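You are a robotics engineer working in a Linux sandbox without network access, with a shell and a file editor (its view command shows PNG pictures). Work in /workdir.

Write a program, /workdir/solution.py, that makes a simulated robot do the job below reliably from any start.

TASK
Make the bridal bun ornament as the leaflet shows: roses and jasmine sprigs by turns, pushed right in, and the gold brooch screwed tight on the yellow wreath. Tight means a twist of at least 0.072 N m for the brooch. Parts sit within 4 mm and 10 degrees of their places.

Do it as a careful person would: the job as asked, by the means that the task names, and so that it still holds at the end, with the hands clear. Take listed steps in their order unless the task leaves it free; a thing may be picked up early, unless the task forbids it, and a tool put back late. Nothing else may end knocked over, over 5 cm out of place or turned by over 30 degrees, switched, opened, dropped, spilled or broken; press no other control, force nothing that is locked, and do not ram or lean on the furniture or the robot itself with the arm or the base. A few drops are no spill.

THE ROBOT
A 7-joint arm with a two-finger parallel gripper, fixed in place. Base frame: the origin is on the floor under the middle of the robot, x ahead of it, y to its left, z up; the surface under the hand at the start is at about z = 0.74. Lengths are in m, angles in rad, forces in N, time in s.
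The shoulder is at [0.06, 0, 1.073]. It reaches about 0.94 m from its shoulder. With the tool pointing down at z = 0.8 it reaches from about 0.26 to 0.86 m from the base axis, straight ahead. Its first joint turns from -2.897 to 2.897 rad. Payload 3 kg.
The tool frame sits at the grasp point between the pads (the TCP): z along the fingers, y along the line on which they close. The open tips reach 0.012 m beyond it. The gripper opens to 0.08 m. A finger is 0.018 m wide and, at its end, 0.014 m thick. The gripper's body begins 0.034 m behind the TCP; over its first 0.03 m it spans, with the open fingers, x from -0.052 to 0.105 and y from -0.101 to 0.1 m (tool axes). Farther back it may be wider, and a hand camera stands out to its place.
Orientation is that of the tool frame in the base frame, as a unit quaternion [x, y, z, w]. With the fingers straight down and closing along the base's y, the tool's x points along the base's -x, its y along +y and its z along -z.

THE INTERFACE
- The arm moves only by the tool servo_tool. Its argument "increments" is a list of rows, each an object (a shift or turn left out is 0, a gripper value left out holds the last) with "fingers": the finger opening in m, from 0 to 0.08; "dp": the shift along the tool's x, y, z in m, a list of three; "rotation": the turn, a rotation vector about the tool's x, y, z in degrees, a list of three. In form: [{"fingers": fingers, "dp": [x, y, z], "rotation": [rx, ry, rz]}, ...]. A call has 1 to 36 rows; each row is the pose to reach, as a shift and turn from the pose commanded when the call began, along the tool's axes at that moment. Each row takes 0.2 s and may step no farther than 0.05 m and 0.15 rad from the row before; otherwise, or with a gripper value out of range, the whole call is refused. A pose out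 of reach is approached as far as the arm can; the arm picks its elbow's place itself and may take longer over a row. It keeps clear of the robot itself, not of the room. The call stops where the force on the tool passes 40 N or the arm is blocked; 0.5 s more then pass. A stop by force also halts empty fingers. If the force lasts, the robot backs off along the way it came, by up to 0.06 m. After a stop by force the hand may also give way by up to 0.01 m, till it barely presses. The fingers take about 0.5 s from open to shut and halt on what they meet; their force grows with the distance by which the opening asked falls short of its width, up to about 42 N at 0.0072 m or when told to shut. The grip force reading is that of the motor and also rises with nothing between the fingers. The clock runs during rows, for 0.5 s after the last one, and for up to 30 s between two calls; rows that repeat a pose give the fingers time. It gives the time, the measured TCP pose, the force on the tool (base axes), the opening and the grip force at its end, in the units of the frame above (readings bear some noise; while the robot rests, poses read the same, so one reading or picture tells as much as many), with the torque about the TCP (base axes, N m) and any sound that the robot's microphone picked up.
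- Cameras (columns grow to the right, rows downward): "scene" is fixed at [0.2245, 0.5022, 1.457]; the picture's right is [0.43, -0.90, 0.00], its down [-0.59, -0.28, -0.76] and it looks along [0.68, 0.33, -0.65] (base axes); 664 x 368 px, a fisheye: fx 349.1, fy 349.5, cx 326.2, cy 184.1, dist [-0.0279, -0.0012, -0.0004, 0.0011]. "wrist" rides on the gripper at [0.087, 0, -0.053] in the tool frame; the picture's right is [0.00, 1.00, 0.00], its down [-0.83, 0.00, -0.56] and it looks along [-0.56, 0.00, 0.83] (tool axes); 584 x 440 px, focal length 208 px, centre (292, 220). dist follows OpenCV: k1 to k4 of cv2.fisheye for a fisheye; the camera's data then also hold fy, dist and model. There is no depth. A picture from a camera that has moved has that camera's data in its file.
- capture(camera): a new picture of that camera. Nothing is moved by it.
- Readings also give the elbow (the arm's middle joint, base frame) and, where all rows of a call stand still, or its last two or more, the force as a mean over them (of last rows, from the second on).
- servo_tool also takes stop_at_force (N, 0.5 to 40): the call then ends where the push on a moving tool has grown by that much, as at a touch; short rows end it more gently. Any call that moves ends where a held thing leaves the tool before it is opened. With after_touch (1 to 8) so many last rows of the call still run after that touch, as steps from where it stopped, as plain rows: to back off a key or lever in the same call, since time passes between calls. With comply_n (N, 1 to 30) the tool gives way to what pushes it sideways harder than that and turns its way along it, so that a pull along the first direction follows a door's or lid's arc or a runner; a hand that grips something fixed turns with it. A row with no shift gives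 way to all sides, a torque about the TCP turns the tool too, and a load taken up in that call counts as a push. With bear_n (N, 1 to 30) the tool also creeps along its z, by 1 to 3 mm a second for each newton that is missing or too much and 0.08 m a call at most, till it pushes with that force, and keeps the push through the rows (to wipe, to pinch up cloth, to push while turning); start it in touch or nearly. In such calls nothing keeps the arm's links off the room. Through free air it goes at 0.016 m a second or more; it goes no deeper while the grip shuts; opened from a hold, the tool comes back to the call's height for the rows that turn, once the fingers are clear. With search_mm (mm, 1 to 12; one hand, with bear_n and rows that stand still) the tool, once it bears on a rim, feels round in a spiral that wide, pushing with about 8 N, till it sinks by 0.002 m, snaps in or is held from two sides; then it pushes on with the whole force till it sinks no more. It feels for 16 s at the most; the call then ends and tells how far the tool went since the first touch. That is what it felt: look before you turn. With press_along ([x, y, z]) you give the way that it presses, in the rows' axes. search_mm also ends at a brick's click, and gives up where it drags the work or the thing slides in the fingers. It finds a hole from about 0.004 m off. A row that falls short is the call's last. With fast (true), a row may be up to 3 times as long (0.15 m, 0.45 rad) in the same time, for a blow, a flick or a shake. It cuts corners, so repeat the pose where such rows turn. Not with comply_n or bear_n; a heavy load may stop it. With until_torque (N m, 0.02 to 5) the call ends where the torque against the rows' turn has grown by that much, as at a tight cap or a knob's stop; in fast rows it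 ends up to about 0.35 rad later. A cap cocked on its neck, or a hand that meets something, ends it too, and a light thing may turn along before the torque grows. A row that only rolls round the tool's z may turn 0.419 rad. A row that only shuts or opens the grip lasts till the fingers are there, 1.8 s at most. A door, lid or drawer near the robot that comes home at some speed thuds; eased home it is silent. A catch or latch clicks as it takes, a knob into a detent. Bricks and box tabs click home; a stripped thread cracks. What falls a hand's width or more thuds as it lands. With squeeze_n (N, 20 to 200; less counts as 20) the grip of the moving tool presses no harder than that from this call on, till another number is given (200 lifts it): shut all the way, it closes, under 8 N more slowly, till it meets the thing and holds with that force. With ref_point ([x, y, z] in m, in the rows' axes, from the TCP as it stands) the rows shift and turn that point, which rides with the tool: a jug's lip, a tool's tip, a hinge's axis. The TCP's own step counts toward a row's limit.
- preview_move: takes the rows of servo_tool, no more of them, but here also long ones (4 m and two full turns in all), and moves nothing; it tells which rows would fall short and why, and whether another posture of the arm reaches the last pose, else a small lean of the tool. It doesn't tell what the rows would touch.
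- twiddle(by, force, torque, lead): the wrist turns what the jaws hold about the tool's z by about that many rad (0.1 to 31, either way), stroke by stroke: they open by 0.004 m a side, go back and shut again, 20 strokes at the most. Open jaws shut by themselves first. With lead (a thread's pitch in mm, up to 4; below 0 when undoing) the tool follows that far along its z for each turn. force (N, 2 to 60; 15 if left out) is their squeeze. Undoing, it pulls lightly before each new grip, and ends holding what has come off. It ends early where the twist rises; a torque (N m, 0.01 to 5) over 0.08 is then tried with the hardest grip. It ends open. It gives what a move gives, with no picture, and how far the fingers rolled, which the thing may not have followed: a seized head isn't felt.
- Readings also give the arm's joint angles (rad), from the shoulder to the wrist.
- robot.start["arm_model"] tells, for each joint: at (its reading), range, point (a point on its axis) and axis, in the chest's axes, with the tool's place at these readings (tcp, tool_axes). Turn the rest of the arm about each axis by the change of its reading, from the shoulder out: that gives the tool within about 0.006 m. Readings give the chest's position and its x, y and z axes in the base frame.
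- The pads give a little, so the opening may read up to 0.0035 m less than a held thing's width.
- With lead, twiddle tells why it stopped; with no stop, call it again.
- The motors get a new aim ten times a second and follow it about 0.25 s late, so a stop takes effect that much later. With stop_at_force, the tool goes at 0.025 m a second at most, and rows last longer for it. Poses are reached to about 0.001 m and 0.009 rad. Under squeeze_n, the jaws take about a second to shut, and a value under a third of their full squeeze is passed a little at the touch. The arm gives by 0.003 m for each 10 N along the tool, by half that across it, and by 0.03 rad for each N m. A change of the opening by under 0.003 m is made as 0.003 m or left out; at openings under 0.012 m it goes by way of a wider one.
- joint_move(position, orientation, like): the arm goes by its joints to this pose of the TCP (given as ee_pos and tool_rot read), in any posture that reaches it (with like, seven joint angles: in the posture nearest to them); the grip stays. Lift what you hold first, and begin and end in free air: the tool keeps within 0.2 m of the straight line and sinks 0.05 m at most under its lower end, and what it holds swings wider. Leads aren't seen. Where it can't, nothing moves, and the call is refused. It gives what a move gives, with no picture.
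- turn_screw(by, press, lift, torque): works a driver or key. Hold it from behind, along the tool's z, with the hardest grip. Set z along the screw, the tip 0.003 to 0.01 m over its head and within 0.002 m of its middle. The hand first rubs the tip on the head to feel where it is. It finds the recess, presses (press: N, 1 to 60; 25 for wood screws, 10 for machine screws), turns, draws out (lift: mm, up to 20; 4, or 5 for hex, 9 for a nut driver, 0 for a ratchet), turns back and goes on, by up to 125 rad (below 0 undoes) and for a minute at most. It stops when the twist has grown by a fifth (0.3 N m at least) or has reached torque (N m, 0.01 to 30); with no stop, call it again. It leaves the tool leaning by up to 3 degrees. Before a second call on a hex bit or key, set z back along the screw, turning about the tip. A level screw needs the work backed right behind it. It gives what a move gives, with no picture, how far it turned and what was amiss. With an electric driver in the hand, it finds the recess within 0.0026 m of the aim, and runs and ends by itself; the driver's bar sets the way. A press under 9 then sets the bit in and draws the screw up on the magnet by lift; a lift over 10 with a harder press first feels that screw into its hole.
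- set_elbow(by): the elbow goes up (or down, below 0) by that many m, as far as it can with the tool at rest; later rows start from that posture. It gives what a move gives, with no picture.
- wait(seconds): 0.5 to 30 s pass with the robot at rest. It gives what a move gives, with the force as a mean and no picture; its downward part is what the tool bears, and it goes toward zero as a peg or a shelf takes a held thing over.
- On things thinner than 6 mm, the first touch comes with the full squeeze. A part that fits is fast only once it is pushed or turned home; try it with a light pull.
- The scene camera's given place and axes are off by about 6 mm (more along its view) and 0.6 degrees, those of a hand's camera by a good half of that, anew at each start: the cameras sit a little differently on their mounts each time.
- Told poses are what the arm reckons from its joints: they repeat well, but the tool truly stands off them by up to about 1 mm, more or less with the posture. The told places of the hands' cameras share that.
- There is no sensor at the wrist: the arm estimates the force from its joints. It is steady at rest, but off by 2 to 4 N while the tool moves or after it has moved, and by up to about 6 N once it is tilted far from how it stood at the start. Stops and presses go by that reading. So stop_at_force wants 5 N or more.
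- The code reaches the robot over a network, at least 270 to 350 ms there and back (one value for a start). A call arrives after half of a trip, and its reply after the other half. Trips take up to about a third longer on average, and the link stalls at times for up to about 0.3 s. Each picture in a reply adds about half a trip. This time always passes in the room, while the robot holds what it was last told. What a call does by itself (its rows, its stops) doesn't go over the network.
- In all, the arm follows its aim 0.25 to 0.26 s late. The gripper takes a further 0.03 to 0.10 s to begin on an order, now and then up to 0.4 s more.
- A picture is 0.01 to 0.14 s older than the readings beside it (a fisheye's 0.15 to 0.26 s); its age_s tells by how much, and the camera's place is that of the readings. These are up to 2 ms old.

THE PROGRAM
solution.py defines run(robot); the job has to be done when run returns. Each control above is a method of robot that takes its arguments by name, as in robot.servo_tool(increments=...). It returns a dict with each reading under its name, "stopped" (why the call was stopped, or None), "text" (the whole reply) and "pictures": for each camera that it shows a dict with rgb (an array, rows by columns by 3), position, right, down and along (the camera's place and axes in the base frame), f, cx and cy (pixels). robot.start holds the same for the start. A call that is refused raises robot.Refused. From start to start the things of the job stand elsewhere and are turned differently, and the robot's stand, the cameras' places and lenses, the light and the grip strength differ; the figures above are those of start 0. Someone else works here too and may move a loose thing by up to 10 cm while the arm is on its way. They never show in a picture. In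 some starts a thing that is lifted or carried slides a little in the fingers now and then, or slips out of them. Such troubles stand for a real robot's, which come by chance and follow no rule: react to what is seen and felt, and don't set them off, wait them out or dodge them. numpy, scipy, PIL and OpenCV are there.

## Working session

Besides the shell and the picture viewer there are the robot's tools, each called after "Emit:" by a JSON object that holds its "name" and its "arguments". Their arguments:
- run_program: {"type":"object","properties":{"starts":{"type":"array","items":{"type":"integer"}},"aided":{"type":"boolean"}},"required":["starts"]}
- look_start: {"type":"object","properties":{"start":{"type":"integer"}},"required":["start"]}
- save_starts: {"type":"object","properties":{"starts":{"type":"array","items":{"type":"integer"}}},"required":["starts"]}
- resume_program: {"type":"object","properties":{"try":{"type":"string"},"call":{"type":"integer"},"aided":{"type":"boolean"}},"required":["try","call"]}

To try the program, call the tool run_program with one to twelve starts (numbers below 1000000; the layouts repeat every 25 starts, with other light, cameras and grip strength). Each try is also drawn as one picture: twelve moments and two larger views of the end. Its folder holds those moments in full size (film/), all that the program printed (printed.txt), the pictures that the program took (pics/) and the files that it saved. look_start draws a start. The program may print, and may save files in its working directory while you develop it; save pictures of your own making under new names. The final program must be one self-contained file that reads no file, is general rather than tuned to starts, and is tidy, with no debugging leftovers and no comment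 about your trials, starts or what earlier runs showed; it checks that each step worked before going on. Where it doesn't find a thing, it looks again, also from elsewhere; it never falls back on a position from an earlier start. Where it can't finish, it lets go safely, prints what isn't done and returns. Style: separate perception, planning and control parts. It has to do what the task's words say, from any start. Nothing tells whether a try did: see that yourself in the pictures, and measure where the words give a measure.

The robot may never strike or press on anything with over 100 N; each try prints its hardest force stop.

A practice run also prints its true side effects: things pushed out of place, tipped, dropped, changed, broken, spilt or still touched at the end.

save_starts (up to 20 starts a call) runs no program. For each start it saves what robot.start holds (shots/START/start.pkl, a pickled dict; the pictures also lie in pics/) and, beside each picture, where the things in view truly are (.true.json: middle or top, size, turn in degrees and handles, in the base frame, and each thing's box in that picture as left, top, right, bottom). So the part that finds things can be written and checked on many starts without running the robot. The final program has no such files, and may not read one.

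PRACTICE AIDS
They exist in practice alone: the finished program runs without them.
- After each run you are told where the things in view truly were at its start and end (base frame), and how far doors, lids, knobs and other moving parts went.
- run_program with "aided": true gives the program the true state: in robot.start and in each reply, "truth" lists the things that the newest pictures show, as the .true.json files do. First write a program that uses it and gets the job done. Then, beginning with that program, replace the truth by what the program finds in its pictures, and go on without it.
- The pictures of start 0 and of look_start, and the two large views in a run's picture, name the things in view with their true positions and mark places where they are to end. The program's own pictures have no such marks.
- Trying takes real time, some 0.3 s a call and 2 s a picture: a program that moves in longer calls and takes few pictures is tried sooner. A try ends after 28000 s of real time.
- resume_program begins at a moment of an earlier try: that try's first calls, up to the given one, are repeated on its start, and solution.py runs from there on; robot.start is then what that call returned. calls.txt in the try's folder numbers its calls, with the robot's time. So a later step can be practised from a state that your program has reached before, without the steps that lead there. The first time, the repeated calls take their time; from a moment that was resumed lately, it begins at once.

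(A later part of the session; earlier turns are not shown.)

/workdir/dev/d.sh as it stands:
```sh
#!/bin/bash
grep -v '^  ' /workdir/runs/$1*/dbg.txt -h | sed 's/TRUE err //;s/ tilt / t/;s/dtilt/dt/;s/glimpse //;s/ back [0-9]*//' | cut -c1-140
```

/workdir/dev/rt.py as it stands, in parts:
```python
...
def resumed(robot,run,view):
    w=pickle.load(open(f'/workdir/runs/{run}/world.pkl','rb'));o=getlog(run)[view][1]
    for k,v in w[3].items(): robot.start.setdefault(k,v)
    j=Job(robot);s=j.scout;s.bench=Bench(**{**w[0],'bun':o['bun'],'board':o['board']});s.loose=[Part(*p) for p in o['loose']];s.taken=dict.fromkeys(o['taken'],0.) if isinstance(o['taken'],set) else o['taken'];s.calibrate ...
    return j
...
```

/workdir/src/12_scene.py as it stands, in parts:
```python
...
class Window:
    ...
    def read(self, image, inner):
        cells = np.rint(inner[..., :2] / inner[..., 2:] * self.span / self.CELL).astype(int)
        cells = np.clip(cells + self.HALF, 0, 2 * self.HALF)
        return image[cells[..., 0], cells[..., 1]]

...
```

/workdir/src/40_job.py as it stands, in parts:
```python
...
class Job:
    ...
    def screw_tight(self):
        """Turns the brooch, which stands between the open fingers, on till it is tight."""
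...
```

Emit:
{"name": "run_program", "arguments": {"starts": [27,28], "aided": true}}

```text
start 27: the program ran to its end; ended at 1269 s after 539 calls; force stops 0; side effects: none; picture: runs/040_start27/film.png
truly, at the start (base frame, m): rose pin middle [0.653, 0.366, 0.756], turned 10.0 degrees; jasmine sprig middle [0.548, 0.437, 0.765], turned 124.0 degrees; rose pin middle [0.293, 0.436, 0.749], turned 49.0 degrees; jasmine sprig middle [0.402, 0.747, 0.765], turned -37.0 degrees; rose pin middle [0.367, 0.694, 0.765], turned -140.0 degrees; jasmine sprig middle [0.308, 0.717, 0.765], turned -16.0 degrees; rose pin middle [0.405, 0.321, 0.753], turned 28.0 degrees; jasmine sprig middle [0.4, 0.406, 0.766], turned 83.0 degrees; rose pin middle [0.458, 0.688, 0.765], turned -131.0 degrees; jasmine sprig middle [0.51, 0.366, 0.765], turned -125.0 degrees; crown wreath middle [0.213, 0.774, 0.768], turned -45.0 degrees; brooch middle [0.598, 0.389, 0.771], turned 135.0 degrees; bun pad middle [0.414, 0.587, 0.793], turned -45.0 degrees; bun board middle [0.407, 0.58, 0.759], turned -45.0 degrees
truly, at the end (base frame, m): rose pin middle [0.464, 0.592, 0.81], turned -48.0 degrees; jasmine sprig middle [0.462, 0.564, 0.81], turned 145.0 degrees; rose pin middle [0.376, 0.597, 0.81], turned -73.0 degrees; jasmine sprig middle [0.394, 0.62, 0.81], turned 105.0 degrees; rose pin middle [0.444, 0.541, 0.81], turned 63.0 degrees; jasmine sprig middle [0.416, 0.535, 0.811], turned -108.0 degrees; rose pin middle [0.39, 0.544, 0.81], turned 113.0 degrees; jasmine sprig middle [0.374, 0.569, 0.81], turned -115.0 degrees; rose pin middle [0.421, 0.627, 0.81], turned -119.0 degrees; jasmine sprig middle [0.448, 0.616, 0.81], turned -179.0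 degrees; crown wreath middle [0.419, 0.58, 0.821], turned -145.0 degrees; brooch middle [0.419, 0.58, 0.836], turned 164.0 degrees; bun pad middle [0.419, 0.58, 0.793], turned -57.0 degrees; bun board middle [0.407, 0.58, 0.759], turned -45.0 degrees; bun ornament leaflet middle [0.595, 0.789, 0.873], turned -51.0 degrees
The ornament is finished.

start 28: the program ran to its end; ended at 1177 s after 511 calls; force stops 0; side effects: none; picture: runs/040_start28/film.png
truly, at the start (base frame, m): rose pin middle [0.324, 0.452, 0.753], turned -65.0 degrees; jasmine sprig middle [0.467, 0.52, 0.78], turned -5.0 degrees; rose pin middle [0.371, 0.825, 0.753], turned 84.0 degrees; jasmine sprig middle [0.318, 0.732, 0.765], turned 122.0 degrees; rose pin middle [0.271, 0.572, 0.765], turned -160.0 degrees; jasmine sprig middle [0.304, 0.82, 0.765], turned -37.0 degrees; rose pin middle [0.508, 0.362, 0.765], turned 48.0 degrees; jasmine sprig middle [0.391, 0.439, 0.757], turned -97.0 degrees; rose pin middle [0.506, 0.651, 0.756], turned 44.0 degrees; jasmine sprig middle [0.446, 0.379, 0.765], turned 151.0 degrees; crown wreath middle [0.177, 0.81, 0.768], turned -45.0 degrees; brooch middle [0.563, 0.424, 0.771], turned 135.0 degrees
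truly, at the end (base frame, m): rose pin middle [0.376, 0.669, 0.81], turned 66.0 degrees; jasmine sprig middle [0.35, 0.658, 0.81], turned -66.0 degrees; rose pin middle [0.407, 0.586, 0.81], turned 39.0 degrees; jasmine sprig middle [0.38, 0.576, 0.81], turned -104.0 degrees; rose pin middle [0.353, 0.583, 0.81], turned -66.0 degrees; jasmine sprig middle [0.404, 0.661, 0.811], turned -173.0 degrees; rose pin middle [0.421, 0.639, 0.81], turned 103.0 degrees; jasmine sprig middle [0.423, 0.61, 0.811], turned -98.0 degrees; rose pin middle [0.333, 0.634, 0.81], turned 45.0 degrees; jasmine sprig middle [0.335, 0.606, 0.81], turned 28.0 degrees; crown wreath middle [0.378, 0.622, 0.821], turned 148.0 degrees; brooch middle [0.378, 0.622, 0.836], turned 149.0 degrees; bun pad middle [0.378, 0.622, 0.793], turned -51.0 degrees; bun board middle [0.372, 0.615, 0.759], turned -45.0 degrees; bun ornament leaflet middle [0.597, 0.81, 0.873], turned -34.0 degrees
The ornament is finished.
```

```bash
cd /workdir; ls runs | tail -4; dev/d.sh 040_start27 | grep -v 'hover ok\|^ bun 2 (\|held ok' | cut -c1-120; tail -60 runs/040_start27/dbg.txt | cut -c1-200
```

```text
038_start45
039_start1
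040_start27
040_start28
60s v12 TAKE rose [-58,111,13] t91 a90k-23d7 c7.7 lean 7 [-0.2,0.6,-0.3] dt 1 (90)
72s v13 LAY_DOWN [-275,-75,15] t90 c0.7 lean 0
95s v15 TAKE rose [-126,54,13] t90 a98k-57d5 c7.8 lean 7 [0.2,0.8,-0.5] dt 0 (90)
110s v16 LAY_DOWN [275,-50,15] t90 c1.6 lean 4
132s v18 TAKE rose [315,31,13] t54 a45d6 c1.1 lean 11 [-0.2,0.3,-0.2] dt -0 (54)
150s v21 FIT 2 t25 c0.2 lean 21
 slide 22 0.6 [0.2,-0.2,1.0] dt 2 (23)
166s v23 FINISH [16,60,73] t25 c1.6 lean 16
176s v25 SEATS 2:0.1 
188s v27 TAKE rose [166,-180,0] t90 a60d6 c1.6 lean 30 [-0.3,-0.0,-0.6] dt 0 (90)
207s v30 FIT 8 t25 c0.6 lean 46
 slide 31 -0.2 [-0.4,-0.0,0.5] dt 1 (24)
225s v32 FINISH [16,-40,73] t25 c0.5 lean 25
236s v34 SEATS 2:-0.3 8:-0.5 
254s v36 TAKE rose [36,-186,1] t72 a60d4 c1.8 lean 12 [0.8,-0.1,-0.8] dt 0 (72)
276s v39 FIT 6 t25 c0.7 lean 37
 slide 40 -0.2 [0.5,0.5,-0.2] dt -0 (25)
293s v41 FINISH [-43,-21,73] t25 c0.3 lean 25
303s v43 SEATS 2:-0.4 8:-0.6 6:-0.6 
315s v45 TAKE rose [-274,-76,13] t91 a60d6 c1.4 lean 31 [0.5,0.3,-0.2] dt 1 (90)
333s v48 FIT 4 t25 c0.6 lean 40
 slide 49 -0.2 [0.5,-0.0,-0.1] dt 1 (24)
349s v50 FINISH [-43,41,73] t25 c1.5 lean 15
359s v52 SEATS 2:-0.3 8:-0.4 6:-0.5 4:-0.5 
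375s v54 TAKE rose [272,-45,14] t72 a20d9 c2.5 lean 52 [0.5,0.1,-0.3] dt 0 (72)
392s v57 FIT 0 t25 c0.1 lean 6
 slide 58 0.6 [-0.2,-0.0,1.5] dt 1 (24)
406s v59 FINISH [52,10,73] t25 c0.3 lean 25
417s v61 SEATS 2:-0.1 8:-0.0 6:0.0 4:-0.3 0:-0.0 
436s v63 TAKE jasmine [204,14,14] t88 a-80d4 c3.5 lean 8 [0.4,0.0,-0.0] dt -2 (90)
452s v64 LAY_DOWN [275,75,15] t75 c0.5 lean 5
478s v66 TAKE jasmine [274,75,13] t73 a35d6 c1.3 lean 38 [0.8,-0.3,-0.6] dt 1 (72)
498s v69 FIT 1 t25 c0.9 lean 42
 slide 70 3.4 [1.8,0.1,2.9] dt 0 (25)
513s v71 FINISH [42,41,73] t25 c0.2 lean 25
525s v73 SEATS 2:-0.1 8:-0.1 6:0.1 4:-0.3 0:-0.2 1:0.2 
536s v75 TAKE jasmine [-160,13,13] t89 a-90d4 c4.0 lean 1 [0.4,-0.2,-0.1] dt -1 (90)
550s v76 LAY_DOWN [-250,-75,15] t90 c0.8 lean 0
574s v78 TAKE jasmine [-250,-75,13] t91 a35d6 c2.5 lean 56 [-0.1,0.3,-0.5] dt 1 (90)
592s v81 FIT 9 t25 c0.6 lean 42
 slide 82 3.0 [2.1,0.3,2.7] dt 1 (24)
608s v83 FINISH [42,-21,73] t25 c0.6 lean 25
619s v85 SEATS 2:-0.1 8:-0.2 6:-0.4 4:-0.5 0:0.2 1:0.1 9:0.2 
637s v87 TAKE jasmine [-121,98,14] t88 a-79k1d6 c4.8 lean 9 [-0.3,0.4,0.5] dt -2 (90)
650s v88 LAY_DOWN [-250,-75,15] t75 c0.8 lean 4
673s v90 TAKE jasmine [-251,-74,13] t73 a20d6 c1.9 lean 53 [0.5,0.2,-0.6] dt 1 (72)
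695s v93 FIT 5 t25 c0.6 lean 32
 slide 94 5.4 [1.5,-0.8,4.7] dt -0 (25)
709s v95 FINISH [-53,10,73] t25 c0.2 lean 25
721s v97 SEATS 2:0.1 8:0.0 6:-0.1 4:-0.6 0:-0.3 1:0.2 9:-0.0 5:-0.1 
739s v99 TAKE jasmine [208,-82,13] t89 a-90d6 c6.3 lean 10 [-0.2,0.0,-0.4] dt -1 (90)
752s v100 LAY_DOWN [275,-75,15] t90 c0.8 lean 0
775s v102 TAKE jasmine [275,-83,12] t90 a40d6 c3.2 lean 50 [-0.5,-0.3,-0.8] dt 0 (90)
793s v105 FIT 3 t25 c1.6 lean 34
 slide 106 4.2 [2.2,0.4,3.6] dt -0 (25)
806s v107 FINISH [-16,60,73] t25 c2.8 lean 5
818s v109 SEATS 2:0.0 8:-0.1 6:-0.0 4:-0.3 0:-0.1 1:0.3 9:0.0 5:-0.2 3:0.6 
838s v111 TAKE jasmine [118,-129,-3] t180 a-168d8 c6.8 lean 11 [-0.1,-0.6,-0.8] dt -0 (180)
862s v112 LAY_DOWN [275,-75,15] t110 c2.6 lean 58
886s v114 TAKE jasmine [287,-77,14] t69 a20d6 c1.7 lean 49 [0.6,-0.7,0.2] dt -1 (70)
904s v117 FIT 7 t25 c0.8 lean 31
 slide 118 3.8 [2.4,-0.2,2.7] dt 0 (25)
917s v119 FINISH [-17,-40,73] t25 c0.9 lean 25
929s v121 SEATS 2:-0.1 8:-0.4 6:-0.7 4:-0.6 0:-0.2 1:0.1 9:-0.1 5:-0.2 3:0.4 7:-0.2 
943s v123 TAKE wreath [-275,0,21] t0 a-20d4 c0.9 lean 20 [0.2,0.1,-1.0] dt 0 (0)
960s v126 FIT wreath t0 c0.9 lean 20
972s v130 SEATS 2:-0.6 8:-0.7 6:-0.6 4:-0.8 0:-0.5 1:-0.1 9:-0.4 5:-0.1 3:0.3 7:0.0 wreath:-1.1 
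983s v132 TAKE brooch [270,0,26] t0 a-0d2 c0.1 lean 0 [0.6,-0.0,-1.0] dt 0 (0)
1000s v135 FIT brooch t0 c0.2 lean 0
1265s v139 SEATS 2:-0.1 8:0.0 6:-0.2 4:-0.9 0:-0.4 1:0.1 9:0.2 5:0.0 3:-0.2 7:0.4 wreath:0.0 brooch:-1.4 
1268s v140 END real 2055 cpu 96 taken 12 tight True
  1143.3 wind_back w47.5/0.1 F[-1,-1,0] err [0.1,-0.5,-0.2] 0.2    
  1144.6 screw_tight w31.2/19.0 F[-1,-1,0]     
  1146.8 twist w31.2/19.2 F[-3,-5,10]     
  1149.1 twist w31.2/18.9 F[-4,-4,9]     
  1151.3 twist w31.2/19.1 F[-3,-3,9]     
  1153.5 twist w31.2/18.9 F[-3,-3,10]     
  1155.7 twist w31.2/19.0 F[1,-3,11]     
  1157.9 twist w31.2/19.6 F[0,-1,8]     
  1160.5 twist w31.2/19.0 F[0,-3,7]     
  1162.7 twist w31.2/18.7 F[-1,-1,10]     
  1165.4 twist w31.2/19.7 F[-2,-2,9]     
  1167.6 twist w31.2/19.3 F[0,-2,10]     
  1169.8 twist w31.2/18.7 F[-1,0,9]     
  1172.8 twist w31.2/18.8 F[-1,0,8]     
  1174.7 ease_off w31.2/19.1 F[1,3,1]     
  1175.9 ease_off w48.2/0.1 F[-1,1,1]     
  1183.5 wind_back w48.2/0.0 F[-1,1,1] err [0.2,0.2,-0.0] 37.7    
  1185.6 wind_back w48.2/0.1 F[-2,-2,-1] err [-0.4,0.3,-0.0] 0.5    
  1187.0 screw_tight w31.0/19.1 F[-2,-2,-1]     
  1189.4 twist w31.0/19.6 F[-2,-1,1]  stopped in row 7: the torque grew by the amount asked; the commanded pose is now the measu   
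  1191.7 twist w31.0/18.7 F[-5,-5,10]     
  1193.9 twist w31.0/19.1 F[-1,-2,9]     
  1196.1 twist w31.0/19.2 F[-3,-3,8]     
  1198.3 twist w31.0/19.3 F[-2,-3,8]     
  1200.2 twist w31.0/19.4 F[-1,-3,0]  stopped in row 6: the torque grew by the amount asked; the commanded pose is now the measu   
  1202.4 twist w31.0/18.9 F[-4,-4,11]     
  1204.4 twist w31.0/19.7 F[-1,1,3]  stopped in row 6: the torque grew by the amount asked; the commanded pose is now the measu   
  1206.6 twist w31.0/18.9 F[-3,-4,8]     
  1208.8 twist w31.0/19.1 F[-2,-3,8]     
  1211.6 twist w31.0/19.6 F[-2,1,2]  stopped in row 7: the torque grew by the amount asked; the commanded pose is now the measu   
  1213.8 twist w31.0/18.4 F[-3,-2,10]     
  1215.6 ease_off w31.0/19.6 F[-1,0,2]     
  1216.8 ease_off w48.2/0.0 F[0,-2,1]     
  1224.4 wind_back w48.2/0.2 F[0,0,0] err [-0.1,0.4,-0.8] 33.7    
  1226.4 wind_back w48.2/0.1 F[0,-2,2] err [0.2,-0.4,0.1] 0.4    
  1227.8 screw_tight w30.6/19.6 F[-1,-1,4]     
  1230.3 twist w30.6/19.4 F[0,1,1]  stopped in row 7: the torque grew by the amount asked; the commanded pose is now the measu   
  1232.6 twist w30.6/19.2 F[-4,-5,10]     
  1234.8 twist w30.6/19.7 F[-2,-5,9]     
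  1237.0 twist w30.6/19.8 F[-4,-4,8]     
  1239.6 twist w30.6/19.4 F[-1,-2,11]     
  1242.2 twist w30.6/19.1 F[-3,-2,7]     
  1244.4 twist w30.6/19.1 F[-1,-4,10]     
  1246.6 twist w30.6/19.7 F[-2,-3,8]     
  1248.8 twist w30.6/19.1 F[-3,-2,3]  stopped in row 6: the torque grew by the amount asked; the commanded pose is now the measu   
  1252.0 twist w30.6/19.3 F[0,1,1]  stopped in row 7: the torque grew by the amount asked; the commanded pose is now the measu   
  1254.0 twist w30.6/20.0 F[-2,-3,4]  stopped in row 7: the torque grew by the amount asked; the commanded pose is now the measu   
  1255.8 twist w30.6/19.5 F[-2,-5,3]  stopped in row 5: the torque grew by the amount asked; the commanded pose is now the measu   
  1257.6 ease_off w30.6/19.5 F[-3,-3,0]     
  1258.8 ease_off w48.4/0.2 F[-2,-2,0]     
  1260.6 let_go w48.4/0.0 F[-2,-2,0] err [0.6,0.1,0.1] 0.0    
  1262.3 sight_bun w80.1/0.1 F[-2,0,1] err [-0.3,0.0,-0.6] 0.2    
  view 137 sight_bun
  1264.6 sight_bun w80.1/0.0 F[0,-2,1] err [0.1,-0.0,1.0] 0.2    
  view 138 sight_bun
 bun 2 ('[6.8,-1.2,0.0]', -12.8) E[0.4,0.6]-1.0 blooms E[-0.1,0.6]-1.0
1265s v139 SEATS 2:-0.1 8:0.0 6:-0.2 4:-0.9 0:-0.4 1:0.1 9:0.2 5:0.0 3:-0.2 7:0.4 wreath:0.0 brooch:-1.4 
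  1268.2 overlook w80.1/0.0 F[1,0,-1] err [0.3,-0.3,-0.6] 0.1    
  view 139 overlook
1268s v140 END real 2055 cpu 96 taken 12 tight True
```

View /workdir/runs/040_start27/film.png

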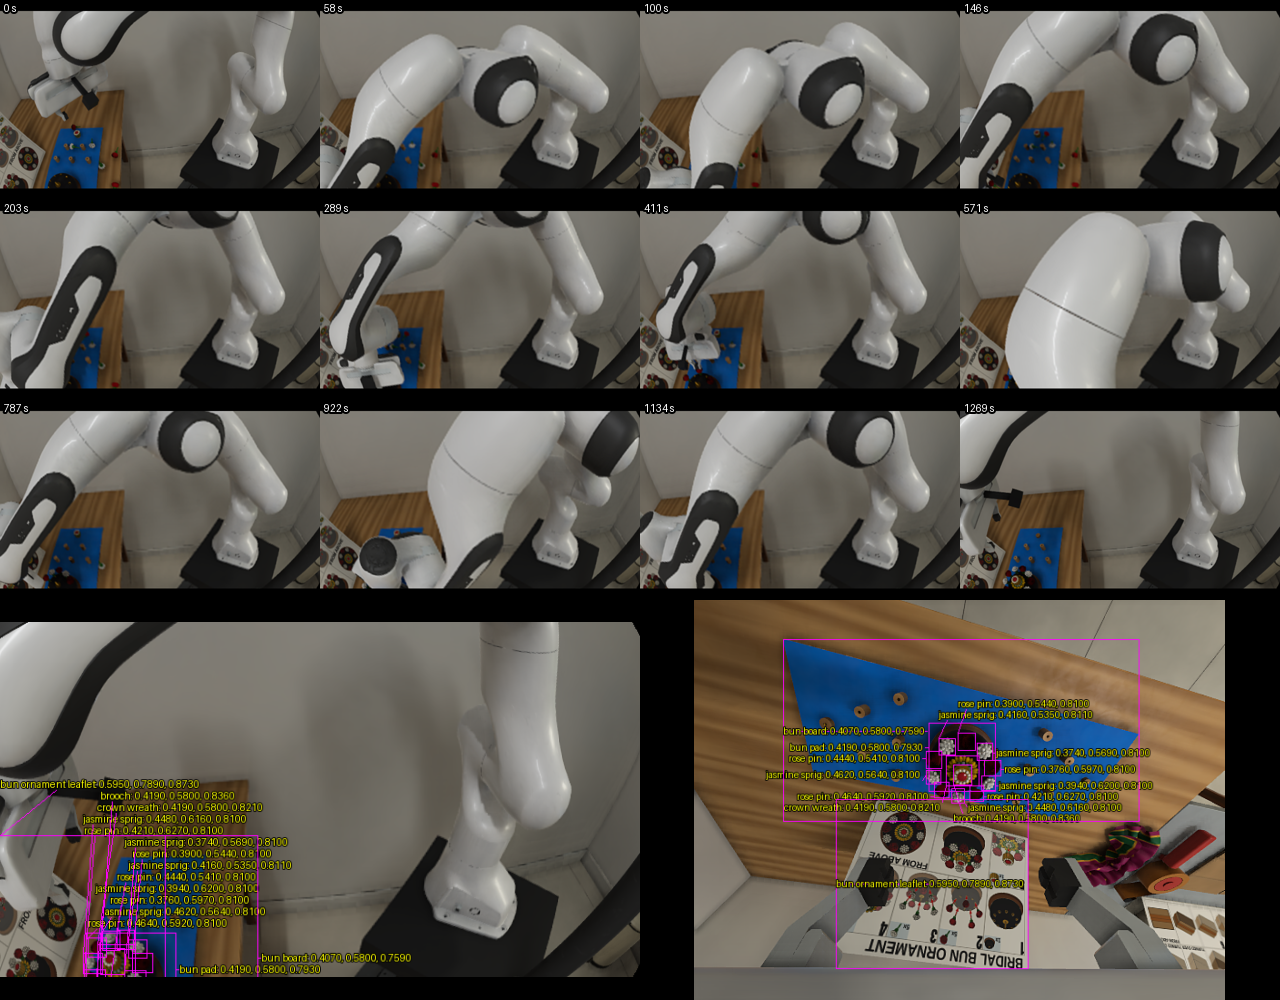

